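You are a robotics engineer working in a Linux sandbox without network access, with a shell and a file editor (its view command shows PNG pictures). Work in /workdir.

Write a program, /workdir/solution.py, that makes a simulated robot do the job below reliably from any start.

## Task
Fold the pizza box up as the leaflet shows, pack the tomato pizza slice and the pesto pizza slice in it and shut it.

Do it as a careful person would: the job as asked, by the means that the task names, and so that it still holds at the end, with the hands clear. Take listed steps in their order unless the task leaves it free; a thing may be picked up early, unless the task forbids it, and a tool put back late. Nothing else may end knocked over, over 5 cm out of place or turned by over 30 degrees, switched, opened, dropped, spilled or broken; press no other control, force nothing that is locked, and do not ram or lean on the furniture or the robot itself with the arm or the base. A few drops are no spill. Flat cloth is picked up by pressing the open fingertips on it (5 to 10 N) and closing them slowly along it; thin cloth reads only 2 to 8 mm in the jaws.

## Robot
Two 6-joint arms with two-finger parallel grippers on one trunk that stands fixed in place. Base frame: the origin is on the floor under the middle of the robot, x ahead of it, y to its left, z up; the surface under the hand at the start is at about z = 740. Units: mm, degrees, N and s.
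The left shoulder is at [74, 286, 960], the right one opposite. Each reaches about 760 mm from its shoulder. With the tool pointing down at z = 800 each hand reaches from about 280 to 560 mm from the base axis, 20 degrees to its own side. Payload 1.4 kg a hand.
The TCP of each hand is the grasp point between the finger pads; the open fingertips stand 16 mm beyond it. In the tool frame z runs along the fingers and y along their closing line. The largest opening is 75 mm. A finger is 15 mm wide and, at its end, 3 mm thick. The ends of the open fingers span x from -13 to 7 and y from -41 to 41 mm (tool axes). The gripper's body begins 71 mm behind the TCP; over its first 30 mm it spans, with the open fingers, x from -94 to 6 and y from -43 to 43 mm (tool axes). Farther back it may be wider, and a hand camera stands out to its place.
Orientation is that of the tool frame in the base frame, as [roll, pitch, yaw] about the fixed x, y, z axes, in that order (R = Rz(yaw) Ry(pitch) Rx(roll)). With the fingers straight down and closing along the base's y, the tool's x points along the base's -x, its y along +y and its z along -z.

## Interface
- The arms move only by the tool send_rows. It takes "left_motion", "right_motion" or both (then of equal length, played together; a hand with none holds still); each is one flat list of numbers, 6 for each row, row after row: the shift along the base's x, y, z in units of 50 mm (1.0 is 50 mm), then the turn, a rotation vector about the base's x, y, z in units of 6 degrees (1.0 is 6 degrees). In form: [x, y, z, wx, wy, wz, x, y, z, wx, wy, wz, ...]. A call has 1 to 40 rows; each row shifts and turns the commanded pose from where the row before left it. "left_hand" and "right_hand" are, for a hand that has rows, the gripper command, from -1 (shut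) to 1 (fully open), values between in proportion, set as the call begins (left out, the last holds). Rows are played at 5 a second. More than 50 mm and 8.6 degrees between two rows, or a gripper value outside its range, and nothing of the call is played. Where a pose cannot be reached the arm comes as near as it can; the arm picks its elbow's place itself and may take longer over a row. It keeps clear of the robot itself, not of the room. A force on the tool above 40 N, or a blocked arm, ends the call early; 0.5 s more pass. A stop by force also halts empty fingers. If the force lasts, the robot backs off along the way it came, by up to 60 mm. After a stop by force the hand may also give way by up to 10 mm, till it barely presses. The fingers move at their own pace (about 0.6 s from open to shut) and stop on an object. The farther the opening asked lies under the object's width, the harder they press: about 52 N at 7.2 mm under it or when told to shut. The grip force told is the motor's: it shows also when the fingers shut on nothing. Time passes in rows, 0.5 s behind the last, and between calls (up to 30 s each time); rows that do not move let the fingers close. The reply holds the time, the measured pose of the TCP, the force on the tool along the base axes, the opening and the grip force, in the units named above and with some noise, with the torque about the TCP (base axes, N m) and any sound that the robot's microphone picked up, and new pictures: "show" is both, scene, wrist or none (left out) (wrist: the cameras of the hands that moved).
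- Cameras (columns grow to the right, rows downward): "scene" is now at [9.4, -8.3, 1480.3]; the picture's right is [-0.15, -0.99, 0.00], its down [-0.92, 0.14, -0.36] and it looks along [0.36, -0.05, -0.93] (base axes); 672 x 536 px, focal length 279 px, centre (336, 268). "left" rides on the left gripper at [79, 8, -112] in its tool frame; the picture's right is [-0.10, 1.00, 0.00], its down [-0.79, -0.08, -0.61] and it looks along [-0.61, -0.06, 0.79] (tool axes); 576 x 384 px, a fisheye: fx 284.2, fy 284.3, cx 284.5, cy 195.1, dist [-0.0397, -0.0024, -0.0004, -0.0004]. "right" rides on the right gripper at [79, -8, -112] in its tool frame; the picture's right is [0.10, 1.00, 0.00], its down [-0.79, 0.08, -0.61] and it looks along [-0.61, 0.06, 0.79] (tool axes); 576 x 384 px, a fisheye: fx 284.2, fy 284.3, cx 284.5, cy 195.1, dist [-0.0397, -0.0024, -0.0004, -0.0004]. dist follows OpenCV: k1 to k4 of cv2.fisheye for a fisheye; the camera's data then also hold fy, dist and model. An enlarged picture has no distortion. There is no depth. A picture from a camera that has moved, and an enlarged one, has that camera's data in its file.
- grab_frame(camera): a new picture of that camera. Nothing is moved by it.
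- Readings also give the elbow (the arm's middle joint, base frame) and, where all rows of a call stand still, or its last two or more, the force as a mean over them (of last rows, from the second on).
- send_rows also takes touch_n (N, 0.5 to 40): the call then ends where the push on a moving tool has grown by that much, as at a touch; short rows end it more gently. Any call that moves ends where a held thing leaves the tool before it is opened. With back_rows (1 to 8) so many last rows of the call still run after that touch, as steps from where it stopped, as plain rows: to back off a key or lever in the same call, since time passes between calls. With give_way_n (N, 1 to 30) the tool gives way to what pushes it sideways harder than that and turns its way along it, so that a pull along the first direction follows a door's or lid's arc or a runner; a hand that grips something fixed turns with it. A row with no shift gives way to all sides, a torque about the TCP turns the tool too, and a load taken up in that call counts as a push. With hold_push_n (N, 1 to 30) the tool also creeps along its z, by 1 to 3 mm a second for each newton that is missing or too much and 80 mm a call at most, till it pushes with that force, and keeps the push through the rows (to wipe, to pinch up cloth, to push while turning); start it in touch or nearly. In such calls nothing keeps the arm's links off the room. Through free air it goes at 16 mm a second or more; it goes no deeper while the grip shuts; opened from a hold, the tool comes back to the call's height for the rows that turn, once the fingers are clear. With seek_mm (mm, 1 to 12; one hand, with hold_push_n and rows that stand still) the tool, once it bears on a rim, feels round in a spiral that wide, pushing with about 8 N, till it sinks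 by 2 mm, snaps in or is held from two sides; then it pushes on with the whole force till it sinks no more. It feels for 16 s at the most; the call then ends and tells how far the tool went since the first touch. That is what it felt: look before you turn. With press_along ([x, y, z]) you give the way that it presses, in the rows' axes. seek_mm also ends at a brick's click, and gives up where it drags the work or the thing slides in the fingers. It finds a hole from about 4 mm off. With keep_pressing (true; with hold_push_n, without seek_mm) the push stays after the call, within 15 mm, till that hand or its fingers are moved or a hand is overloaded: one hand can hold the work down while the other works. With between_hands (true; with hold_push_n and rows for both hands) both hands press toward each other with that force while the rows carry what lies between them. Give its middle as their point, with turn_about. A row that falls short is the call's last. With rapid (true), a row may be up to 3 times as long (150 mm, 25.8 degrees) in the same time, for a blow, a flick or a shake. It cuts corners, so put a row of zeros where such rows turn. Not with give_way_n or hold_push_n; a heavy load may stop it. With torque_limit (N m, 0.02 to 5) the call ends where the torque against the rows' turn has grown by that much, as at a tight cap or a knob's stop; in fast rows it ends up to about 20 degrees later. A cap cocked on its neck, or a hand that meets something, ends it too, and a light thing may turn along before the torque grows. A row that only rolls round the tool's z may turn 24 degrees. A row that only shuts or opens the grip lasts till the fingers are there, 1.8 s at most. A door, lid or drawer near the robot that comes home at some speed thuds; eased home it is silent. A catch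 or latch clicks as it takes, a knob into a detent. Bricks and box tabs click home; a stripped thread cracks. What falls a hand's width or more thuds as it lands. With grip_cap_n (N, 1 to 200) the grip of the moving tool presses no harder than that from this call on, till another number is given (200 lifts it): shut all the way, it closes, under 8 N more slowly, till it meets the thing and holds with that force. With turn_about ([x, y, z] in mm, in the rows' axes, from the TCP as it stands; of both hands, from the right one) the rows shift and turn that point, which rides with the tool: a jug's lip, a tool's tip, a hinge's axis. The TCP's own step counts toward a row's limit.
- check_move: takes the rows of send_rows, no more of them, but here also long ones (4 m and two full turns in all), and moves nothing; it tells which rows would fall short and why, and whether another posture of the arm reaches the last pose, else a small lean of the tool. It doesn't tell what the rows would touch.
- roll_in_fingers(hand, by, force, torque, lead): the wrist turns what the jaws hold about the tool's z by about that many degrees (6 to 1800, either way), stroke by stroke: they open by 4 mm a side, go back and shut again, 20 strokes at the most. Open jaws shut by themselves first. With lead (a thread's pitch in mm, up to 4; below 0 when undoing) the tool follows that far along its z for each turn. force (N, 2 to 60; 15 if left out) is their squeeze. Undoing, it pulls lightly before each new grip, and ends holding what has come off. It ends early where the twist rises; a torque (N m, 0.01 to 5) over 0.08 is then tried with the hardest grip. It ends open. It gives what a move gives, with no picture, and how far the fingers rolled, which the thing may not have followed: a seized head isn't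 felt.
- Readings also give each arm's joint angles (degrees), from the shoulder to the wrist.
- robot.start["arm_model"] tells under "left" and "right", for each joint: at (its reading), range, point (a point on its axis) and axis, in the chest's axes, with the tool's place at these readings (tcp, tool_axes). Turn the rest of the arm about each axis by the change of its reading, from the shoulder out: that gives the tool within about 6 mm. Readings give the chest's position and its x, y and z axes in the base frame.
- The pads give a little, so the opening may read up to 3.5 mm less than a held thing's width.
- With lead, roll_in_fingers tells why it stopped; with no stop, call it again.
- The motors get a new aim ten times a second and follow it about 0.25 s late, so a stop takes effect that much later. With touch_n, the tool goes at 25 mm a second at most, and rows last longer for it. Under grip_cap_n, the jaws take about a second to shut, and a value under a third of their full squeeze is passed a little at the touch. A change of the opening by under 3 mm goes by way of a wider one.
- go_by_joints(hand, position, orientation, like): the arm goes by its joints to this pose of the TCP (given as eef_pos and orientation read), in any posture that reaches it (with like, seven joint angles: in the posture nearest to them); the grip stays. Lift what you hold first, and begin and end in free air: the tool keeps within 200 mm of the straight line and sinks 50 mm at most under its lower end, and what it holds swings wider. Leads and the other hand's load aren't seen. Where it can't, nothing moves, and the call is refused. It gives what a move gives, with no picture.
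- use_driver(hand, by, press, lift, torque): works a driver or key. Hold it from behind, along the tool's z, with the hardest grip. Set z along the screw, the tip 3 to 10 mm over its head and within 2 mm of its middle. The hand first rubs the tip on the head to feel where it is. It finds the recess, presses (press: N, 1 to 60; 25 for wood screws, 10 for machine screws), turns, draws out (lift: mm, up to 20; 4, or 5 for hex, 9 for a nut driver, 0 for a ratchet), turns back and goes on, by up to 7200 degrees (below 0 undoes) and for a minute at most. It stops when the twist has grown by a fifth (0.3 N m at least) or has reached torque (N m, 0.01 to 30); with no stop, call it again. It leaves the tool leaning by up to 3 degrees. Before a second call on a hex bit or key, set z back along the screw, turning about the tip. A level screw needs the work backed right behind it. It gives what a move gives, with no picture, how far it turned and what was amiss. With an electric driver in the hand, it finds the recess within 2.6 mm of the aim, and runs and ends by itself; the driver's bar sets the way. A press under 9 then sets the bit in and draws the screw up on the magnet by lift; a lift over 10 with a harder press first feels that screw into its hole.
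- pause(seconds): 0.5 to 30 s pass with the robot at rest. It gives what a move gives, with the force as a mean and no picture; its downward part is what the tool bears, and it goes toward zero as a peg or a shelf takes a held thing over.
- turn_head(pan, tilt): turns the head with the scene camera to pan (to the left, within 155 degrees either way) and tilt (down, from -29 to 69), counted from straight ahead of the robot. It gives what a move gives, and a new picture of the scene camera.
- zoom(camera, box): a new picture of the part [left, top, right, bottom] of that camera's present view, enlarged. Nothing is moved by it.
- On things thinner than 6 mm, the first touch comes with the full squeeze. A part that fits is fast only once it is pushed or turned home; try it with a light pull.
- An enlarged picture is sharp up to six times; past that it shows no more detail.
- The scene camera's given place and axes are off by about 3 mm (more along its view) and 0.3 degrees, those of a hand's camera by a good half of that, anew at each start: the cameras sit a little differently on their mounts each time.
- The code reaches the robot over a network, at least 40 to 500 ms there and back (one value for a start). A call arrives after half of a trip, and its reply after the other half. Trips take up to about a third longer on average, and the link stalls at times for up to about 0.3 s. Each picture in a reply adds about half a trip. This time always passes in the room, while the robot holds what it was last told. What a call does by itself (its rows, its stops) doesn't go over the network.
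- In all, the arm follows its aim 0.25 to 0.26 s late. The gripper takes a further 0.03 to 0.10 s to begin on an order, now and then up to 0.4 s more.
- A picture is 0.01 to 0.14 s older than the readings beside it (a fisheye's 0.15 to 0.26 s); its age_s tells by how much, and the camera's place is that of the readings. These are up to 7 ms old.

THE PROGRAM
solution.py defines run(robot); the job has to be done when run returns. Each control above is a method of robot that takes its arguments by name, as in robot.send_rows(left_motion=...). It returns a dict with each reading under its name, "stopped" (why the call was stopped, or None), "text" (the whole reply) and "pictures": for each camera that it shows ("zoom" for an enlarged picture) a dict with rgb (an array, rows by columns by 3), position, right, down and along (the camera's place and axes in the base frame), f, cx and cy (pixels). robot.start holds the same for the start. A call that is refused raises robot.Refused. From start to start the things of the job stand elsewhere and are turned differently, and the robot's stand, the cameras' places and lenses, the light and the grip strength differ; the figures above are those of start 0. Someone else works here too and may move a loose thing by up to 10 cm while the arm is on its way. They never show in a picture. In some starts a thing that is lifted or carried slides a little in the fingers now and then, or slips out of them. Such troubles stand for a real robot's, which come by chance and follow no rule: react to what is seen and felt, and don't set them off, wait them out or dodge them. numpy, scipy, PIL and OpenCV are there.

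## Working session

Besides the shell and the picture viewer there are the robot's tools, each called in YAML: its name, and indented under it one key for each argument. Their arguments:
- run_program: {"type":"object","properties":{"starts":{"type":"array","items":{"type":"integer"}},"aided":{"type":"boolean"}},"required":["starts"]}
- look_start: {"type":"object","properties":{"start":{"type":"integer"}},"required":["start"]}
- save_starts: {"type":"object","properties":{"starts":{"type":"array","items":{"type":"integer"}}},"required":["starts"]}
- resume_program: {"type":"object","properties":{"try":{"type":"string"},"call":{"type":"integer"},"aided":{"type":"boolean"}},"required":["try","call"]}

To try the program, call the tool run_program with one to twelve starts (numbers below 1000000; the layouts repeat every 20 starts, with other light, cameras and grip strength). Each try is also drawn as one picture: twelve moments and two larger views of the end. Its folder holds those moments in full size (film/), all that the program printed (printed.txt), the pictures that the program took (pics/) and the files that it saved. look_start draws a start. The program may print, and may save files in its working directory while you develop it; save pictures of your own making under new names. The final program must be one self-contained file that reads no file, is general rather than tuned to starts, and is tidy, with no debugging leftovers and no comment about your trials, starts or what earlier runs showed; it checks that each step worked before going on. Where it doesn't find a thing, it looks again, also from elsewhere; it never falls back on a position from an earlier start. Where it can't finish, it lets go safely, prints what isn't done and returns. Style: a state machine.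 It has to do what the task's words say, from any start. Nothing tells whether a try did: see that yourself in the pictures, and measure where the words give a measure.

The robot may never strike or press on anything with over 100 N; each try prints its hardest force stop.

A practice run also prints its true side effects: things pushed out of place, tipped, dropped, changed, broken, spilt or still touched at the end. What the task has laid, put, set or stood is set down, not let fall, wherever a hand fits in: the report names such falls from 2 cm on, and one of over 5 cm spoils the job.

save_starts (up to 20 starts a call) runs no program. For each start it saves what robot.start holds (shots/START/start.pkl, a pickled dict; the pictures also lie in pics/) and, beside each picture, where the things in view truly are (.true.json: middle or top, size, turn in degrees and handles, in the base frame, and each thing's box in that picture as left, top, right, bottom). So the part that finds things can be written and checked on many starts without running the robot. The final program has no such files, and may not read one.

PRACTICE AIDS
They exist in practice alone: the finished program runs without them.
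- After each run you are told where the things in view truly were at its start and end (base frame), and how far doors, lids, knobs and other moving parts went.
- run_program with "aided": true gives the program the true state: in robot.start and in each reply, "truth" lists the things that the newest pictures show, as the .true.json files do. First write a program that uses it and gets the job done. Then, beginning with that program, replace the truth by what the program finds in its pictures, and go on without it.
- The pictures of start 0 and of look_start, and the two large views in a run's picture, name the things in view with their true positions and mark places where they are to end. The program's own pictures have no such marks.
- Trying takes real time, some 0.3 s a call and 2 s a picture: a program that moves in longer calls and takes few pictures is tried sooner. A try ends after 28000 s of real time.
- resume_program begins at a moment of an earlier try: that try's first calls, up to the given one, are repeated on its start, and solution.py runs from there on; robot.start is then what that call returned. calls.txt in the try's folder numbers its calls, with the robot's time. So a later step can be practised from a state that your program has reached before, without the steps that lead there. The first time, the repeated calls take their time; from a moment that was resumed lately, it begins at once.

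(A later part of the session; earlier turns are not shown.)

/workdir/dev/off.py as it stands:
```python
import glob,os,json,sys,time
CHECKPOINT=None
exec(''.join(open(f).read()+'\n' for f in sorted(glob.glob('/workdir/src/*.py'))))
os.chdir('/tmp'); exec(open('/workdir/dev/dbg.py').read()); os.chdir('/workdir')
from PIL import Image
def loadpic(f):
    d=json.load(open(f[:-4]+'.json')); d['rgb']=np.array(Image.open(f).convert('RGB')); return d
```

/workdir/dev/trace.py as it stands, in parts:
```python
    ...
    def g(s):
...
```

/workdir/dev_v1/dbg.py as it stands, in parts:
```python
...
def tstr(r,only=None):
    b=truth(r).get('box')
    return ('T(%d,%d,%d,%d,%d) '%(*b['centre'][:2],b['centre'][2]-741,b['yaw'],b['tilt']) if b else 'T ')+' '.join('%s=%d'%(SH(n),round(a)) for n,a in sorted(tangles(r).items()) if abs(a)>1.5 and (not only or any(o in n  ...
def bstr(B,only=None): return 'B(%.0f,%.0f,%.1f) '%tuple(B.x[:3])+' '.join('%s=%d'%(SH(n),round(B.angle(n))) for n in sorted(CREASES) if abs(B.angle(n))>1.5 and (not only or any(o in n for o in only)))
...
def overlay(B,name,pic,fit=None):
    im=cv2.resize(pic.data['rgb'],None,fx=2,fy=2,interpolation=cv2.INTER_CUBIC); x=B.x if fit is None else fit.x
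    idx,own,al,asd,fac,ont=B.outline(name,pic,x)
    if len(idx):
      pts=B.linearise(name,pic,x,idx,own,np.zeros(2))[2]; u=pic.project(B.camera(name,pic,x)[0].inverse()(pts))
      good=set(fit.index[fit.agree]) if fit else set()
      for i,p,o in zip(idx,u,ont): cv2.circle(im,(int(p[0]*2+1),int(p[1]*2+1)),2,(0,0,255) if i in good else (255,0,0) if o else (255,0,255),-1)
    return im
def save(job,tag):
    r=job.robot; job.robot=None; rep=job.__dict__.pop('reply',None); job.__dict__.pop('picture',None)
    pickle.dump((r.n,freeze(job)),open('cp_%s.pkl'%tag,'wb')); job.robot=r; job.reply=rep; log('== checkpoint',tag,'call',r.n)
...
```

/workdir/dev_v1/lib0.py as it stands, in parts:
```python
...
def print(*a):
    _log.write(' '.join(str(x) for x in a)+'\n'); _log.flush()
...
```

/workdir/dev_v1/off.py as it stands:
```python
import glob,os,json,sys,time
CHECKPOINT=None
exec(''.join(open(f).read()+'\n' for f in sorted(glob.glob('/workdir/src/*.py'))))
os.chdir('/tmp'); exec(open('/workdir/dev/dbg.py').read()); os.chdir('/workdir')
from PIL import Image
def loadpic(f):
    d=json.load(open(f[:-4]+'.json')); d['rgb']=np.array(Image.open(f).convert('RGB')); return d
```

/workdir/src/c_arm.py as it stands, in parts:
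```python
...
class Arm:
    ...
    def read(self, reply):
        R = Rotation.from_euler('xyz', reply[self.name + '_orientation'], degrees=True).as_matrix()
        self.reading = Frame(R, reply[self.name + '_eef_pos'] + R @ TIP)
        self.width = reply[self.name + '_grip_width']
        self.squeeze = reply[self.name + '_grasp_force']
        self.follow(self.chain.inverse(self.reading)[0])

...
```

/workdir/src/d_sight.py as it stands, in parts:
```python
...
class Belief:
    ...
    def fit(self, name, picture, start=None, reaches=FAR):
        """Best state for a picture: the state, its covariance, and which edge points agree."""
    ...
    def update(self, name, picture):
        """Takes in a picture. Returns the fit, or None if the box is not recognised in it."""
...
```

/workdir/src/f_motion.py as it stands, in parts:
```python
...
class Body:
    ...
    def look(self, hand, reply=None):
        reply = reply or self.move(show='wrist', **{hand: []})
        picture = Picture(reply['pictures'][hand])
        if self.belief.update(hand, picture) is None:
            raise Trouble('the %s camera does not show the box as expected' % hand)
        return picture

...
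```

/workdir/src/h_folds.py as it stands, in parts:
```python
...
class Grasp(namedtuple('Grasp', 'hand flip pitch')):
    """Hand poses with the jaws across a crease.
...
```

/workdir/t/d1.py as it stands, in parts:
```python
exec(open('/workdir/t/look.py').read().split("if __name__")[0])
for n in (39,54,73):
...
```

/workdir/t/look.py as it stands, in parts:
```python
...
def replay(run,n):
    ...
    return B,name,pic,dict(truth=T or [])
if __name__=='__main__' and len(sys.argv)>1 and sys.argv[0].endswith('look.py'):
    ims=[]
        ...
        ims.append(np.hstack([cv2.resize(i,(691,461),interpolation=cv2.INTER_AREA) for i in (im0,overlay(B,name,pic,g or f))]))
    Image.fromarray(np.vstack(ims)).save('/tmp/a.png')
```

```bash
cd /workdir/t; cat > lk.py <<'E'
exec(open('/workdir/t/look.py').read().split("if __name__")[0])
ims=[]
for a in sys.argv[1:]:
    run,n=a.split(':'); B,name,pic,T=replay(run,int(n)); s=bstr(B); f=B.fit(name,pic); g=B.update(name,pic)
    print(a,name,s,'|',tstr(T),'| first',f.agree.sum(),f.judged.sum(),'after',g and '%d/%d %s'%(g.agree.sum(),g.judged.sum(),bstr(B)))
    im=cv2.resize(overlay(B,name,pic,g or f),(691,461),interpolation=cv2.INTER_AREA); cv2.putText(im,a[4:],(5,20),0,0.6,(255,255,0),2); ims.append(im)
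if len(ims)%2: ims.append(ims[0]*0)
Image.fromarray(np.vstack([np.hstack(ims[i:i+2]) for i in range(0,len(ims),2)])).save('/tmp/a.png')
E
python3 lk.py 071_start14:402 071_start8:157 071_start1:114 071_start8:43 071_start8:184 071_start14:177
```

```text
071_start14:402 left B(309,108,6.8) be+=87 be-=87 flap=60 front=89 fe+=87 fe-=87 inner=89 side+=88 side-=90 top=89 wing+=97 wing-=95 | T(319,110,2,7,1) be+=86 be-=88 front=89 fe+=-28 fe-=89 inner=93 side+=70 side-=88 top=86 wing+=96 | first 42 75 after None
071_start8:157 left B(337,118,-5.5) be+=87 be-=87 fe+=-27 fe-=2 side+=91 side-=90 | T(338,118,0,-6,0) be+=-25 be-=86 fe+=-26 fe-=-14 side+=78 side-=88 | first 60 153 after None
071_start1:114 left B(337,145,-3.7) side+=83 side-=92 | T(324,148,1,-6,0) be-=-18 fe-=-18 side+=35 side-=88 | first 4 102 after None
071_start8:43 left B(298,191,48.8) side+=40 | T(281,181,1,47,0) side+=84 | first 79 156 after None
071_start8:184 right B(337,119,-5.4) be+=87 be-=87 fe+=87 fe-=87 side+=91 side-=90 | T(536,20,6,-133,4) back=4 be+=-22 be-=86 fe+=-14 fe-=90 side+=87 side-=88 | first 2 154 after None
071_start14:177 right B(348,100,0.0) be+=87 be-=87 fe+=87 fe-=87 side+=91 side-=88 | T(344,114,1,-1,0) be+=86 be-=89 fe+=-22 fe-=90 side+=75 side-=86 | first 70 137 after 90/138 B(336,113,-0.7) be+=87 be-=87 fe+=87 fe-=87 side+=91 side-=88
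```

View /tmp/a.png

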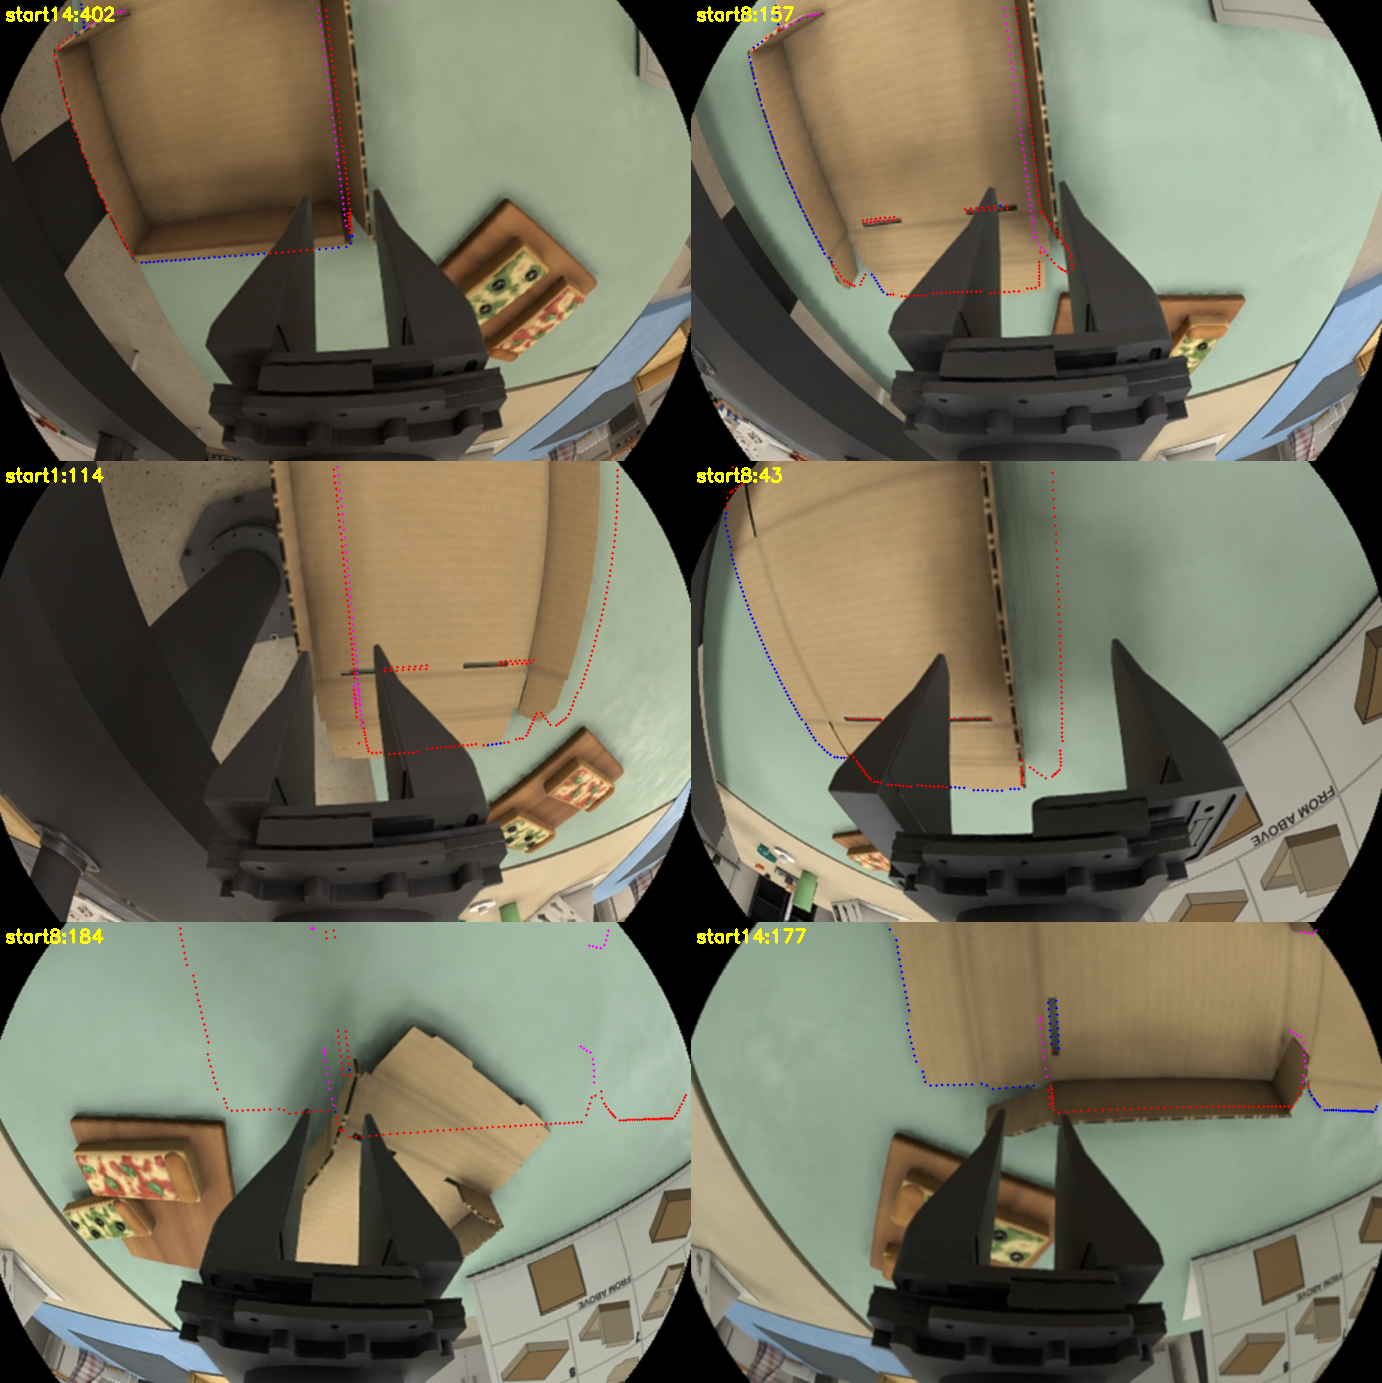

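```bash
cd /workdir; cat > V <<'E'
# V run from to [names to keep]
awk -v a=$2 -v b=$3 '/^[0-9]/{n=$1} n>=a&&n<=b' runs/$1/verb.txt | python3 -c "
import sys,re
keep='${4:-side}'.split(',')
for l in sys.stdin:
    l=re.sub(r'([a-z]+[+-]?)=(-?\d+) ?',lambda m:m[0] if any(m[1].startswith(k) for k in keep) else '',l.replace('Grasp(hand=','').replace('flip=','').replace('pitch=',''))
    print(re.sub(r' +',' ',re.sub(r':\d+ ',' ',l)).replace('[ ','[').rstrip()[:170])"
E
sh V 071_start14 160 177 fe,side+; sh V 071_start2 277 305 front,top,inner,side,fe
```

```text
160 fold_ear l[-51 -69 66] w23.9 g0 F[0 1 3] T(372,97,0,7,0) fe+=-25 fe-=90 side+=90
 LOOK left 218/225 d(-9,-2,-2) fe+ 6/-25
161 travel l[-84 -26 75] w27.8 g0 F[0 0 2] T(372,97,0,7,0) fe+=-25 fe-=90 side+=90
 LOOK left 102/134 d(-10,-2,-1) fe+ 6/-25
162 carry l[-84 -25 23] w27.8 g0 F[0 0 1] T(372,97,0,7,0) fe+=-25 fe-=90 side+=90
163 carry l[-84 -24 23] w2.0 g56 F[0 0 0] T(369,98,0,7,0) fe+=-25 fe-=90 side+=90
164 carry l[-100 -6 24] w2.0 g56 F[0 0 3] T(354,103,1,1,1) fe+=-25 fe-=90 side+=90
165 carry l[-100 -6 23] w25.8 g0 F[0 0 3] T(354,103,0,1,0) fe+=-25 fe-=90 side+=90
166 shift_box l[-97 -4 77] w25.8 g0 F[0 0 4] T(354,103,0,1,0) fe+=-25 fe-=90 side+=90
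167 shift_box l[-79 -20 77] w25.8 g0 F[0 0 4] T(354,103,0,1,0) fe+=-25 fe-=90 side+=90
 LOOK left 114/148 d(-9,-2,-1) fe+ 5/-25
168 travel T(354,103,0,1,0)
 ARRANGE ('right', 180) at [345.1 101.1 -0.2] 14.3s
169 travel r[76 -114 57] w35.9 g0 F[0 0 0] T(354,103,0,1,0) fe+=-25 fe-=90 side+=90
 LOOK right 157/192 d(-6,-3,-1) fe+ 6/-25
170 fold_ear r[77 -114 28] w36.1 g0 F[0 0 -2] T(354,103,1,1,0) fe+=-25 fe-=90 side+=83
171 fold_ear r[80 -112 29] w0.1 g43 F[0 0 -2] T(343,113,1,-1,0) fe+=-21 fe-=90 side+=81
172 fold_ear r[54 -67 2] w0.1 g43 F[0 0 1] T(344,113,1,-2,0) fe+=-22 fe-=90 side+=75
173 fold_ear r[54 -67 2] w0.1 g43 F[0 0 1] T(344,113,1,-2,0) fe+=-22 fe-=90 side+=75
174 fold_ear r[51 -80 20] w0.1 g43 F[0 0 0] T(344,113,1,-2,0) fe+=-22 fe-=90 side+=75
175 fold_ear r[50 -81 18] w24.0 g0 F[0 0 -2] T(344,114,1,-1,0) fe+=-22 fe-=90 side+=75
176 fold_ear r[51 -82 68] w24.0 g0 F[0 0 1] T(344,114,1,-1,0) fe+=-22 fe-=90 side+=75
177 fold_ear r[51 -82 68] w24.0 g0 F[0 0 1] T(344,114,1,-1,0) fe+=-22 fe-=90 side+=75
 LOOK right 90/138 d(-8,-1,0) fe+ 87/-22 side+ 91/75
277 press_down l[-3 39 -1] w0.0 g43 F[0 1 -16] T(333,149,0,10,0) fe+=89 fe-=89 side+=90 side-=85 top=15
278 travel l[-3 39 -1] w0.0 g43 F[0 1 -16] T(333,149,0,10,0) fe+=89 fe-=89 side+=90 side-=85 top=15
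279 travel l[-3 39 -1] w0.0 g43 F[0 1 -16] r[-1 -182 48] w0.3 g39 F[0 1 -1] T(333,149,0,10,0) fe+=89 fe-=89 side+=90 side-=85 top=15
 LOOK right 180/215 d(11,8,0)
280 roll_front l[-3 38 -1] w0.0 g43 F[0 1 -16] r[-2 -164 1] w0.3 g39 F[1 3 -3] T(334,149,0,10,0) fe+=89 fe-=89 side+=90 side-=85 top=15
281 roll_front l[-3 38 -1] w0.0 g43 F[0 1 -16] r[-4 -159 2] w0.3 g40 F[1 5 -4] T(334,149,0,10,0) fe+=89 fe-=89 side+=90 side-=85 top=15
282 roll_front l[-3 38 -1] w0.0 g43 F[0 1 -16] r[-4 -159 2] w0.3 g39 F[-1 6 -2] T(334,149,0,10,0) fe+=89 fe-=89 side+=90 side-=85 top=15
283 roll_front l[-3 38 -1] w0.0 g43 F[0 1 -17] r[-5 -148 22] w0.3 g40 F[0 6 -1] T(333,149,0,10,0) fe+=89 fe-=89 inner=10 side+=90 side-=85 top=36
284 roll_front l[-3 38 -1] w0.0 g43 F[0 1 -16] r[-4 -126 44] w0.3 g39 F[0 5 0] T(333,149,0,10,0) front=22 fe+=89 fe-=89 inner=11 side+=90 side-=85 top=45
285 roll_front l[-3 38 -1] w0.0 g42 F[0 1 -16] r[-3 -125 46] w35.8 g0 F[0 3 1] T(334,149,0,10,0) front=53 fe+=89 fe-=89 inner=8 side+=90 side-=85 top=40
286 roll_front l[-3 38 -1] w0.0 g43 F[0 1 -16] r[-1 -109 56] w35.8 g0 F[0 1 1] T(334,149,0,10,0) front=71 fe+=89 fe-=89 inner=5 side+=90 side-=85 top=34
287 roll_front l[-3 38 -1] w0.0 g43 F[0 1 -16] r[0 -98 58] w36.0 g0 F[0 1 0] T(334,149,0,10,0) front=80 fe+=89 fe-=89 inner=5 side+=90 side-=85 top=33
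288 roll_front l[-3 38 -1] w0.0 g43 F[0 1 -17] r[-1 -89 56] w36.0 g0 F[1 2 -2] T(334,149,0,10,0) front=90 fe+=90 fe-=90 inner=5 side+=90 side-=85 top=33
289 roll_front l[-3 38 -1] w0.0 g44 F[0 1 -17] r[-2 -83 53] w36.0 g0 F[1 2 -4] T(334,150,0,10,0) front=91 fe+=91 fe-=92 inner=9 side+=90 side-=85 top=47
290 roll_front l[-3 38 -1] w0.0 g43 F[0 1 -17] r[-3 -79 46] w36.0 g0 F[0 1 -4] T(334,150,0,10,0) front=91 fe+=93 fe-=96 inner=10 side+=90 side-=86 top=68
291 roll_front l[-3 38 -1] w0.0 g43 F[0 1 -17] r[-3 -78 41] w36.0 g0 F[1 1 -5] T(334,150,0,10,0) front=91 fe+=93 fe-=97 inner=10 side+=90 side-=88 top=84
292 roll_front l[-3 38 -1] w0.0 g43 F[0 1 -17] r[-4 -78 32] w36.0 g0 F[1 1 -7] T(334,150,0,10,0) front=91 fe+=93 fe-=96 inner=13 side+=90 side-=90 top=94
293 roll_front l[-3 38 -1] w0.0 g43 F[0 1 -17] r[-2 -77 23] w36.0 g0 F[1 0 -8] T(334,150,0,10,0) front=91 fe+=93 fe-=95 inner=24 side+=90 side-=91 top=98
294 roll_front l[-6 33 3] w0.0 g43 F[0 1 -19] r[-2 -76 24] w29.8 g5 F[1 0 -8] T(333,150,0,10,0) front=91 fe+=92 fe-=94 inner=31 side+=90 side-=91 top=98
295 roll_front l[-3 39 -2] w0.0 g43 F[0 1 -16] r[0 -75 19] w28.5 g3 F[0 0 -6] T(333,151,0,10,0) front=91 fe+=90 fe-=91 inner=37 side+=90 side-=91 top=98
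296 roll_front l[-3 39 -2] w0.0 g43 F[0 1 -16] r[0 -77 3] w28.2 g3 F[0 0 -8] T(333,151,0,10,0) front=90 fe+=90 fe-=90 inner=49 side+=90 side-=91 top=98
297 roll_front l[-3 39 -2] w0.0 g43 F[0 1 -16] r[1 -76 5] w28.3 g3 F[0 0 1] T(333,151,0,10,0) front=90 fe+=90 fe-=90 inner=49 side+=90 side-=91 top=98
298 roll_front l[-3 39 -2] w0.0 g42 F[0 1 -16] r[-2 -80 6] w8.8 g22 F[0 0 0] T(333,151,0,10,0) front=90 fe+=90 fe-=90 inner=110 side+=90 side-=88 top=70
299 roll_front l[-3 39 -2] w0.0 g42 F[0 1 -16] r[-2 -80 6] w8.8 g22 F[0 0 0] T(333,151,0,10,0) front=90 fe+=90 fe-=90 inner=110 side+=90 side-=88 top=70
300 roll_front l[-3 39 -1] w0.0 g43 F[0 1 -16] r[-2 -83 3] w8.8 g22 F[0 0 -12] T(333,151,0,10,0) front=90 fe+=90 fe-=90 inner=109 side+=90 side-=88 top=71
301 roll_front l[-3 39 -1] w0.0 g43 F[0 1 -16] r[-1 -83 4] w17.7 g0 F[0 0 -1] T(333,151,0,10,0) front=90 fe+=90 fe-=90 inner=107 side+=90 side-=88 top=70
302 roll_front l[-3 39 -1] w0.0 g43 F[0 1 -16] r[-1 -93 7] w65.8 g0 F[0 2 -3] T(333,151,0,10,0) front=90 fe+=90 fe-=90 inner=107 side+=90 side-=88 top=70
303 roll_front l[-3 39 -1] w0.0 g43 F[0 1 -16] r[-1 -93 76] w65.8 g0 F[0 0 2] T(333,151,0,10,0) front=90 fe+=90 fe-=90 inner=107 side+=90 side-=88 top=70
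304 roll_front l[0 42 66] w0.0 g43 F[0 0 3] r[-1 -93 76] w65.8 g0 F[0 0 1] T(333,152,0,10,0) front=52 fe+=89 fe-=87 inner=64 side+=90 side-=85 top=55
305 check_front l[0 42 66] w0.0 g43 F[0 0 3] r[-1 -93 76] w65.8 g0 F[0 0 1] T(333,152,0,10,0) front=52 fe+=89 fe-=87 inner=64 side+=90 side-=85 top=55
 LOOK right 148/158 d(9,5,0) inner 70/64 top 22/55
```

```bash
cd /workdir; W=125 sh L 071_start7 0 900| grep -v "== rec\|== surv\|== calib\|top (" | awk 'NR<16 || NR>22'
```

```text
18 side+ (right, -1, -10) 0->6 true 8 [252 51 -23] d(-2,3,-0) 
33 side+ (right, -1, 0) 6->87 true 21 bent 160 [251 51 -23] d(-2,2,0) side+ 87/21
35 TROUBLE in side_walls [shift_box:1197, approach:1089, look:1083] the left camera does not show the box as expected
55 side+ (right, -1, -10) 24->34 true 33 [252 52 -23] d(-1,2,0) 
69 side+ (right, -1, -10) 34->83 true 82 bent 160 [241 60 -24] d(-0,2,-0) 
71 TROUBLE in side_walls [shift_box:1197, approach:1089, look:1083] the left camera does not show the box as expected
80 TROUBLE in side_walls [shift_box:1197, approach:1089, look:1083] the left camera does not show the box as expected
95 shift [245 59 -25] goal [345. 100.] 0 -> [286 82 -13]
110 side+ (right, -1, 0) 80->84 true 83 bent 160 [275 94 -13] d(10,-5,-1) 
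118 shift [275 94 -13] goal [345. 100.] 0 -> [313 89 -5]
132 side+ (left, 1, 0) 84->91 true 89 bent 170 [310 87 -6] d(27,-11,-1) be+ -1/-15 fe+ 1/-15
139 shift [310 87 -6] goal [360. 100.] 10 -> [338 96 4]
139 TROUBLE in side_walls [arrange:1173, shift:1981, shift_box:1194] the box is out of reach
154 shift [330 100 4] goal [360. 100.] 0 -> [347 100 1]
165 side- (left, -1, -10) 0->13 true 12 [346 99 1] d(23,-11,-2) fe+ 6/-15
 NOTE 343 heard: click, click
346 == tabs t=987 T(316,142,0,3,0) top=88 d(23,-16,-2) 
354 shift [339 126 1] goal [345. 140.] -10 -> [347 138 -10]
364 wing- (left, 1, 10) 0->1 true 0 [345 139 -10] d(27,-20,-3) 
374 wing- (left, 1, 10) 1->2 true 1 [350 139 -9] d(27,-21,-2) 
 NOTE 378 stopped in row 5 (left hand): the force on the tool passed its limit at 40 N 
381 wing- (left, 1, 10) 2->8 true 1 [350 135 -8] d(28,-25,-1) wing- 8/1
392 wing- (left, 1, 10) 8->3 true 2 [346 138 -9] d(27,-22,-2) 
 NOTE 400 stopped in row 2 (left hand): the force on the tool passed its limit at 40 N 
403 wing- (left, 1, 10) 3->3 true 3 [343 137 -8] d(26,-23,-2) 
 NOTE 409 stopped in row 2 (left hand): the force on the tool passed its limit at 40 N 
412 wing- (left, 1, 10) 3->9 true 3 [344 134 -8] d(28,-26,-2) wing- 10/3
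 NOTE 419 stopped in row 4 (left hand): the force on the tool passed its limit at 40 N 
422 wing- (left, 1, 10) 9->14 true 3 [344 132 -7] d(30,-28,-2) wing- 15/3
433 wing- (left, 1, 10) 14->5 true 3 [340 137 -8] d(28,-24,-3) 
 NOTE 438 stopped in row 2 (left hand): the force on the tool passed its limit at 40 N 
441 wing- (left, 1, 10) 5->12 true 3 [340 135 -7] d(30,-26,-2) wing- 12/3
449 shift [340 135 -7] goal [345. 140.] -10 -> [342 140 -10]
460 wing- (left, 1, 10) 12->5 true 5 [340 145 -9] d(22,-21,-4) 
471 wing- (left, 1, 10) 5->25 true 22 [338 144 -9] d(23,-23,-4) 
485 wing- (left, 1, 10) 25->88 true 96 bent 162 [339 144 -9] d(23,-22,-4) wing- 88/96
485 TROUBLE in lid_edges [lid_edges:1866, fold:1301] the wing- does not stay up
501 shift [339 155 -7] goal [360. 100.] 0 -> [351 119 -3]
515 wing- (left, 1, 0) 87->97 true 99 bent 162 [353 117 -2] d(29,-16,-2) 
525 wing+ (left, -1, -10) 0->1 true 0 [355 118 -3] d(27,-15,-2) 
535 wing+ (left, -1, 0) 1->0 true 0 [356 117 -3] d(26,-17,-2) 
545 wing+ (left, -1, -10) 0->-1 true 0 [362 118 -3] d(28,-16,-2) 
555 wing+ (left, -1, -10) -1->0 true 0 [362 119 -4] d(25,-15,-2) 
565 wing+ (left, -1, -10) 0->0 true 0 [363 119 -4] d(23,-16,-2) 
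575 wing+ (left, -1, -10) 0->-2 true 0 [368 120 -4] d(25,-16,-2) 
585 wing+ (left, -1, -10) -2->-1 true 0 [370 121 -5] d(25,-15,-3) 
 NOTE 590 stopped in row 2 (left hand): the force on the tool passed its limit at 40 N 
593 wing+ (left, -1, -10) -1->0 true 0 [368 119 -6] d(20,-16,-3) 
604 wing+ (left, -1, -10) 0->-3 true 0 [374 119 -5] d(24,-17,-2) 
614 wing+ (left, -1, -10) -3->-2 true 0 [376 121 -6] d(23,-15,-2) 
624 wing+ (left, -1, -10) -2->0 true 0 [377 122 -7] d(21,-15,-3) 
634 wing+ (left, -1, -10) 0->-2 true 0 [382 121 -7] d(23,-16,-3) 
634 TROUBLE in lid_edges [lid_edges:1866, fold:1301] the wing+ does not stay up
653 wing+ (left, -1, -10) -2->-2 true 0 [387 124 -7] d(25,-14,-3) 
660 shift [387 124 -7] goal [345. 100.] 0 -> [346 98 1]
670 wing+ (left, -1, -10) -2->-1 true 0 [345 100 -1] d(23,-14,-2) 
680 wing+ (left, -1, -10) -1->-3 true 0 [347 102 -1] d(22,-13,-2) 
690 wing+ (left, -1, -10) -3->-1 true 0 [349 103 -2] d(21,-13,-3) 
700 wing+ (left, -1, -10) -1->0 true 0 [349 102 -2] d(19,-14,-2) 
 NOTE 704 stopped in row 6 (left hand): the force on the tool passed its limit at 40 N 
707 wing+ (left, -1, -10) 0->0 true 1 [352 96 -1] d(23,-18,-2) 
 NOTE 712 stopped in row 5 (left hand): the force on the tool passed its limit at 40 N 
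715 wing+ (left, -1, -10) 0->0 true 1 [346 100 -2] d(16,-14,-3) 
727 wing+ (left, -1, 0) 0->22 true 21 [349 98 -2] d(19,-16,-3) 
741 wing+ (left, -1, -10) 22->79 true 78 bent 162 [349 99 0] d(23,-15,-2) 
755 wing+ (left, -1, -10) 79->97 true 96 bent 162 [348 99 0] d(22,-16,-2) 
766 flap (left, 1, 0) 0->19 true 21 [347 102 0] d(21,-16,-2) 
779 flap (left, 1, 0) 19->56 true 57 bent 105 [348 102 -1] d(22,-15,-3) 
779 == lid_edges t=1892 T(326,117,1,2,0) flap=57 wing+=96 wing-=99 d(22,-15,-3) 
786 shift [348 102 -1] goal [360. 100.] 0 -> [358 97 1]
801 == back_wall t=1968 T(337,114,0,2,0) back=38 be+=89 be-=89 d(21,-11,-1) flap 57/50 wing- 100/90
812 shift [358 103 1] goal [330. 100.] 0 -> [332 96 0]
828 laid tomato (right, 0, -12, 90) true[34 5 3] yaw 89 tilt 0
846 laid pesto (right, 0, 0, 90) true[-37 4 3] yaw 89 tilt 0
849 == packing t=2100 T(306,107,0,2,0) top=88 d(21,-13,-2) back 50/38 wing- 100/90
 NOTE 857 stopped in row 15 (left hand): the force on the tool passed its limit at 40 N 
857 TROUBLE in shut [shut:1882, lower_lid:1566] the arm stopped: stopped in row 15 (left hand): the force on the tool passed 
 NOTE 878 stopped in row 23 (left hand): the force on the tool passed its limit at 44 N 
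878 TROUBLE in shut [shut:1882, lower_lid:1566] the arm stopped: stopped in row 23 (left hand): the force on the tool passed 
899 shift [327 128 -1] goal [345. 100.] 0 -> [342 102 1]
```

```bash
cd /workdir; ls; wc src/*; ls runs | tail -20
```

```text
L
S
V
b.sh
dev
dev_v1
geo.py
m.png
mk.py
mont.py
pics
rect.py
runs
shots
solution.py
src
src_v1
src_v2
src_v3
start0
t
   99   301  2295 src/a_geometry.py
  101   591  4693 src/b_blank.py
  176  1039  8282 src/c_arm.py
  398  2435 20065 src/d_sight.py
   60   309  3137 src/e_room.py
   50   348  2645 src/e_slices.py
  198  1082 10195 src/f_motion.py
  132   777  6352 src/g_places.py
  246  1639 13263 src/h_folds.py
  126   812  6879 src/i_lid.py
  167   874  8073 src/j_pack.py
  121   401  4289 src/k_job.py
 1874 10608 90168 total
067_start7
067_start8
067_start9
068_start1
068_start2
068_start6
068_start7
069_start6
070_start1
070_start14
070_start2
070_start6
070_start7
070_start8
071_start1
071_start14
071_start2
071_start6
071_start7
071_start8
```

```bash
cd /workdir; cat src/a_geometry.py src/b_blank.py src/c_arm.py
```

```text
"""Folds a pizza box from its flat blank, packs two slices in it and shuts it.

Units are mm, degrees and N. The box frame has its origin on the table under the
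middle of the box's floor, +y toward the lid and +z up.
"""
import cmath
import itertools
import math
import re
from collections import Counter, namedtuple

import cv2
import numpy as np
from scipy.spatial.transform import Rotation


class Trouble(Exception):
    """A step did not go as planned."""


# --------------------------------------------------------------------------- geometry

X, Y, Z = np.eye(3)
HANDS = ('left', 'right')


def sin(degrees):
    return math.sin(math.radians(degrees))


def cos(degrees):
    return math.cos(math.radians(degrees))


def bearing(x, y):
    return math.degrees(math.atan2(y, x))


def wrap(degrees):
    return (degrees + 180) % 360 - 180


def vec(*values):
    return np.array(values, float)


def unit(v):
    return v / (np.linalg.norm(v, axis=-1, keepdims=True) + 1e-12)


def turn(axis, degrees):
    """Matrix of a turn about a unit axis."""
    x, y, z = axis
    k = np.array([[0, -z, y], [z, 0, -x], [-y, x, 0]])
    return np.eye(3) + sin(degrees) * k + (1 - cos(degrees)) * k @ k


def turn_vector(matrix):
    return np.degrees(Rotation.from_matrix(matrix).as_rotvec())


def turn_matrix(vector):
    return Rotation.from_rotvec(np.radians(vector)).as_matrix()


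class Frame(namedtuple('Frame', 'R t')):
    """A rigid placement: maps local points to its parent's frame."""

    def __call__(self, points):
        return np.asarray(points, float) @ self.R.T + self.t

    def __mul__(self, other):
        return Frame(self.R @ other.R, self(other.t))

    def inverse(self):
        return Frame(self.R.T, -self.t @ self.R)


def flat(x, y, yaw, z=0.0):
    return Frame(turn(Z, yaw), vec(x, y, z))


def swing(point, axis, degrees):
    """A turn about the line through a point."""
    R = turn(axis, degrees)
    return Frame(R, point - R @ point)


def between(a, b, share):
    return Frame(turn_matrix(turn_vector(b.R @ a.R.T) * share) @ a.R, a.t + (b.t - a.t) * share)


def apart(a, b):
    """Distance between two places on the table, with 2 mm for each degree."""
    return math.hypot(*(a.t - b.t)[:2], 2 * bearing(*(a.R.T @ b.R)[:2, 0]))


HOME = flat(0, 0, 0)

# --------------------------------------------------------------------------- the blank

HALF = 1.5


def mirror(outline):
    return [(-x, y) for x, y in outline[::-1]]


def symmetric(outline):
    return outline + mirror(outline)


SIDE = [(81.5, -83.2), (118, -83.2), (118, 83.2), (81.5, 83.2)]
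FRONT_EAR = [(84, -83.2), (84, -129.3), (106.5, -129.3), (116.2, -110), (116.2, -83.2)]
BACK_EAR = [(84, 83.2), (116.2, 83.2), (116.2, 108), (106.5, 127.6), (84, 127.6)]
WING = [(77, 130), (82, 131), (88, 135), (95, 143.5), (106, 161.5), (106, 268.8), (77, 280)]
SLOT = [(26, -81.7), (26, -77), (62.5, -77), (62.5, -81.7)]

Panel = namedtuple('Panel', 'parent hinge axis outline')
PANELS = {
    'base': Panel(None, None, None, symmetric([(81.5, -86.6), (81.5, 86.6)])),
    'side+': Panel('base', vec(81.5, 0, 0), -Y, SIDE),
    'side-': Panel('base', vec(-81.5, 0, 0), Y, mirror(SIDE)),
    'front ear+': Panel('side+', vec(100, -83.2, 0), -X, FRONT_EAR),
    'front ear-': Panel('side-', vec(-100, -83.2, 0), -X, mirror(FRONT_EAR)),
    'back ear+': Panel('side+', vec(100, 83.2, 0), X, BACK_EAR),
    'back ear-': Panel('side-', vec(-100, 83.2, 0), X, mirror(BACK_EAR)),
    'front': Panel('base', vec(0, -86.6, 0), -X,
                   symmetric([(82.5, -123.7), (82.5, -91), (81, -86.6)])),
    'top': Panel('front', vec(0, -123.7, 0), -X, symmetric([(78, -130.5), (78, -123.7)])),
    'inner': Panel('top', vec(0, -130.5, 0), -X, symmetric(
        [(26, -164), (28, -167), (60, -167), (62, -164), (75, -164), (78, -130.5)])),
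    'back': Panel('base', vec(0, 86.6, 0), X, symmetric([(81, 86.6), (81, 123.7)])),
    'lid': Panel('back', vec(0, 123.7, 0), X, symmetric([(77, 123.7), (77, 286.9)])),
    'wing+': Panel('lid', vec(77, 210, 0), -Y, WING),
    'wing-': Panel('lid', vec(-77, 210, 0), Y, mirror(WING)),
    'flap': Panel('lid', vec(0, 286.9, 0), X, symmetric([(71.5, 286.9), (60.3, 315.5)])),
}
NAMES = list(PANELS)
CREASES = NAMES[1:]


def lineage(name):
    """The creases that carry a panel, its own first."""
    return [name] + lineage(PANELS[name].parent) if PANELS[name].parent else []


def panel_frames(angles):
    """Where each panel's part of the flat pattern lies in the box frame."""
    frames = {'base': flat(0, 0, 0, HALF)}
    for name, angle in zip(CREASES, angles):
        panel = PANELS[name]
        frames[name] = frames[panel.parent] * swing(panel.hinge, panel.axis, angle)
    return list(frames.values())


class Pattern:
    """The flat pattern as a lookup table, and points along all of its edges."""
    CORNER, SCALE, GAP = vec(-125, -175), 4, 4.0

    def __init__(self):
        shapes = [(k, p.outline) for k, p in enumerate(PANELS.values())]
        slots = [SLOT, mirror(SLOT)]
        self.table = np.full((500 * self.SCALE, 250 * self.SCALE), 255, np.uint8)
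        for label, outline in shapes + [(255, slot) for slot in slots]:
            pixels = np.round((np.array(outline) - self.CORNER) * self.SCALE)
            cv2.fillPoly(self.table, [pixels.astype(np.int32)], label)
        rows = []
        for label, outline in shapes + [(0, slot) for slot in slots]:
            for a, b in zip(np.array(outline, float), np.roll(outline, -1, 0)):
                length, along = np.linalg.norm(b - a), unit(b - a)
                count = int(length / self.GAP - 0.2)
                rows += [[label, *(a + along * (1 + (i + 0.5) / count * (length - 2))), 0, *along, 0]
                         for i in range(count)]
        rows = np.array(rows)
        self.owner, self.points, self.along = rows[:, 0].astype(int), rows[:, 1:4], rows[:, 4:7]
        self.outward = np.cross(self.along, Z)
        self.carries = np.array([[c in lineage(n) for c in CREASES] for n in NAMES])

    def label(self, xy):
        index = (xy - self.CORNER) * self.SCALE + 0.5
        index = np.clip(index, 0, vec(*self.table.shape[::-1]) - 1).astype(int)
        return self.table[index[..., 1], index[..., 0]]

    def cast(self, frames, eye, rays, skip=None, panels=None):
        """How far along each ray the first panel lies, and which it is (-1 for none)."""
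        reach, which = np.full(len(rays), np.inf), np.full(len(rays), -1)
        for k in range(len(frames)) if panels is None else panels:
            start, way = frames[k].inverse()(eye), rays @ frames[k].R
            for face in (-HALF, 0, HALF):
                s = (face - start[2]) / (way[:, 2] + 1e-9)
                hit = (self.label(start[:2] + s[:, None] * way[:, :2]) == k) & (s > 0) & (s < reach)
                if skip is not None:
                    hit &= skip != k
                reach[hit], which[hit] = s[hit], k
        return reach, which


PATTERN = Pattern()

# --------------------------------------------------------------------------- the arms

TIP = vec(0, 0, 16)
OPEN = 75.0
JOINTS = [0, 1, 3, 4, 5, 6]
STIFFNESS = vec(80, 80, 80, 10, 10, 10)
PLAY = vec(0.33, 0.15, 0.12, 0.1, 0.22, 0.5)
DRAG = vec(0.16, 0.35, 0.25, 0.15, 0.2, 0.2)
SAG = vec(0, 0.06, 0.25, 0.5, 0.5, 1.5)
MOST_GIVE = 130
HAND = np.array([(x, side * y, z) for side in (-1, 1) for x, y, z in (
    (0, 41, 0), (-25, 45, -25), (6, 43, -87), (-45, 43, -87), (-94, 43, -87), (-94, 43, -117),
    (95, 22, -112), (95, 22, -150), (0, 40, -182), (-85, 40, -182))], float)
FINGERS = HAND[:, 2] > -50
GRIPPER = (HAND[:, 2] > -120) & (HAND[:, 0] < 50)

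Pose = namedtuple('Pose', 'R t push at', defaults=(None, vec(0, 0, 0)))
Pose.__doc__ = """Tool axes, the middle between the fingertips, and a push made at a tool point."""


def placed(frame, pose):
    push = None if pose.push is None else frame.R @ pose.push
    return Pose(frame.R @ pose.R, frame(pose.t), push, pose.at)


def raised(pose, height):
    return Pose(pose.R, pose.t + Z * height)


def drawn_back(pose, distance):
    return Pose(pose.R, pose.t - pose.R @ Z * distance)


def off_platform(tool):
    """How far a hand keeps from the platform that carries the robot's trunk."""
    points = Frame(tool.R, tool.t)(HAND)
    return np.maximum(points[:, 0] - np.where(GRIPPER, 190, 165), points[:, 2] - np.where(GRIPPER, 905, 870)).min()


def down(yaw, lean=0):
    """Tool axes with the fingers down, closing along y at yaw 0, the wrist leaning toward +y."""
    return turn(-X, lean) @ turn(Z, yaw) @ np.diag([-1.0, 1, -1])


class Chain:
    """Kinematics of one arm, from the base frame to the middle between the fingertips."""

    def __init__(self, model, chest):
        self.zero = np.array(model['at'])[JOINTS]
        self.limits = np.array(model['range'])[JOINTS]
        self.axes = unit(np.array(model['axis'])[JOINTS]) @ chest.R.T
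        self.points = chest(np.array(model['point'])[JOINTS])
        u, _, v = np.linalg.svd(np.array(model['tool_axes']).T)
        self.tool = chest * Frame(u @ v, model['tcp'] + u @ v @ TIP)
        roll = self.axes[5]
        self.wrist = self.points[5] + roll * ((self.points[4] - self.points[5]) @ roll)
        self.wrist_in_tool = self.tool.inverse()(self.wrist)
        self.ahead = np.cross(self.axes[1], Z)
        self.upright = np.cross(self.axes[4], self.axes[1])

    def forward(self, q):
        """The tool's frame, and each joint's axis and a point on it."""
        frame, axes, points = HOME, [], []
        for axis, point, angle in zip(self.axes, self.points, q - self.zero):
            axes.append(frame.R @ axis)
            points.append(frame(point))
            frame = frame * swing(point, axis, angle)
        return frame * self.tool, np.array(axes), np.array(points)

    def inverse(self, pose):
        """Joint angles for a pose, and their least margin to a limit (below 0: out of reach)."""
        def planar(v):
            return complex(v @ self.ahead, v[2])

        def angle(c):
            return math.degrees(cmath.phase(c))

        origin, pitch_axis, roll_axis = self.points[0], self.axes[1], self.axes[5]
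        wrist = pose.t + pose.R @ self.wrist_in_tool - origin
        pan = wrap(bearing(*self.ahead[:2]) - bearing(*wrist[:2]))
        back = turn(Z, pan)
        R = back @ pose.R @ self.tool.R.T
        spindle = R @ roll_axis
        sway = math.degrees(math.asin(roll_axis @ pitch_axis)
                            - math.asin(max(-1, min(1, spindle @ pitch_axis))))
        pitch = angle(planar(self.upright) / (planar(spindle) + 1e-9))
        rest = (turn(pitch_axis, pitch) @ turn(self.axes[4], sway)).T @ R @ self.axes[4]
        roll = bearing(rest @ self.axes[4], rest @ np.cross(roll_axis, self.axes[4]))
        shoulder, elbow, fore, centre = (planar(p - origin) for p in (*self.points[1:4], self.wrist))
        goal = planar(back @ wrist) - (centre - fore) * cmath.rect(1, -math.radians(pitch)) - shoulder
        upper, lower = elbow - shoulder, fore - elbow
        bend = (abs(goal) ** 2 - abs(upper) ** 2 - abs(lower) ** 2) / (2 * abs(upper) * abs(lower))
        flex = math.degrees(math.acos(max(-1, min(1, bend)))) + angle(lower / upper)
        lift = angle((upper + lower * cmath.rect(1, -math.radians(flex))) / goal)
        middle = self.limits.mean(1)
        change = vec(-pan * self.axes[0, 2], lift, flex, pitch - lift - flex, sway, roll)
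        q = middle + wrap(self.zero + change - middle)
        return q, min(self.margin(q), (0.95 - bend) * 60)

    def margin(self, q):
        return np.minimum(q - self.limits[:, 0], self.limits[:, 1] - q).min()

    def nearest(self, pose):
        """A pose at the same place, turned as little as the joints' limits demand."""
        for _ in range(8):
            q, margin = self.inverse(pose)
            if margin > 2:
                break
            pose = Pose(self.forward(np.clip(q, self.limits[:, 0] + 5, self.limits[:, 1] - 5))[0].R, pose.t)
        return pose

    def give(self, q, pose):
        """How far the joints trail their command under a pose's push, and the tool with them."""
        tool, axes, points = self.forward(q)
        angles = np.degrees(np.cross(axes, tool(pose.at) - points) @ pose.push / 1000 / STIFFNESS)
        return angles, np.linalg.norm(self.forward(q + angles)[0](-TIP) - tool(-TIP))

    def sag(self, q):
        """How far the links hang below what the motors read."""
        tool, axes, points = self.forward(q)
        weights = (((points[1] + points[2]) / 2, 15, 1), ((points[2] + points[3]) / 2, 10, 2),
                   (points[4], 4, 3), (tool((-20, 0, -126)), 9, 5))
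        load = sum(-np.cross(axes, centre - points)[:, 2] * weight * (np.arange(6) <= link)
                   for centre, weight, link in weights)
        return SAG * load / 1000


class Arm:
    """What is known of one arm: its readings, its last command and the slack in its joints."""

    def __init__(self, name, start):
        self.name = name
        self.chain = Chain(start['arm_model'][name], Frame(np.eye(3), vec(0, 0, start['chest position'][2])))
        self.q = np.array(start[name + '_joint angles'])[JOINTS]
        self.slack = np.zeros(6)
        self.lead, self.trim, self.aimed = np.zeros(6), np.zeros(6), self.q
        self.lens_shift = np.zeros(3)
        self.read(start)
        self.command, self.adrift = self.reading, False

    def read(self, reply):
        R = Rotation.from_euler('xyz', reply[self.name + '_orientation'], degrees=True).as_matrix()
        self.reading = Frame(R, reply[self.name + '_eef_pos'] + R @ TIP)
        self.width = reply[self.name + '_grip_width']
        self.squeeze = reply[self.name + '_grasp_force']
        self.follow(self.chain.inverse(self.reading)[0])

    def follow(self, q):
        """The links trail the motors within the joints' play."""
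        self.slack = np.clip(self.slack - (q - self.q), -PLAY, PLAY)
        self.q = q

    def links(self, offsets):
        return self.q + self.slack + self.chain.sag(self.q) + offsets

    def command_for(self, pose, offsets):
        """The command that brings the true tool to a pose, through slack, drag and softness."""
        q, margin = self.chain.inverse(pose)
        if margin < 0:
            raise Trouble('a pose of the %s hand is out of reach' % self.name)
        q = q - offsets - self.chain.sag(q) + self.trim
        if pose.push is None:
            extra = self.lead = np.clip(self.lead + 4 * (q - self.aimed), -PLAY - DRAG, PLAY + DRAG)
        else:
            extra, distance = self.chain.give(q, pose)
            extra, self.lead = extra * min(1, MOST_GIVE / (distance + 1e-9)), np.zeros(6)
        self.aimed = q
        return self.chain.forward(np.clip(q + extra, *(self.chain.limits + (1, -1)).T))[0]

    def pushing(self):
        """The force that the fingertips exert, from how far the joints trail their command."""
        tool, axes, points = self.chain.forward(self.q)
        weight = 1 / (DRAG * STIFFNESS)
        levers = np.cross(axes, tool.t - points) / 1000
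        torques = np.radians(self.chain.inverse(self.command)[0] - self.q) * STIFFNESS
        return np.linalg.lstsq(levers * weight[:, None], torques * weight, rcond=None)[0]
```

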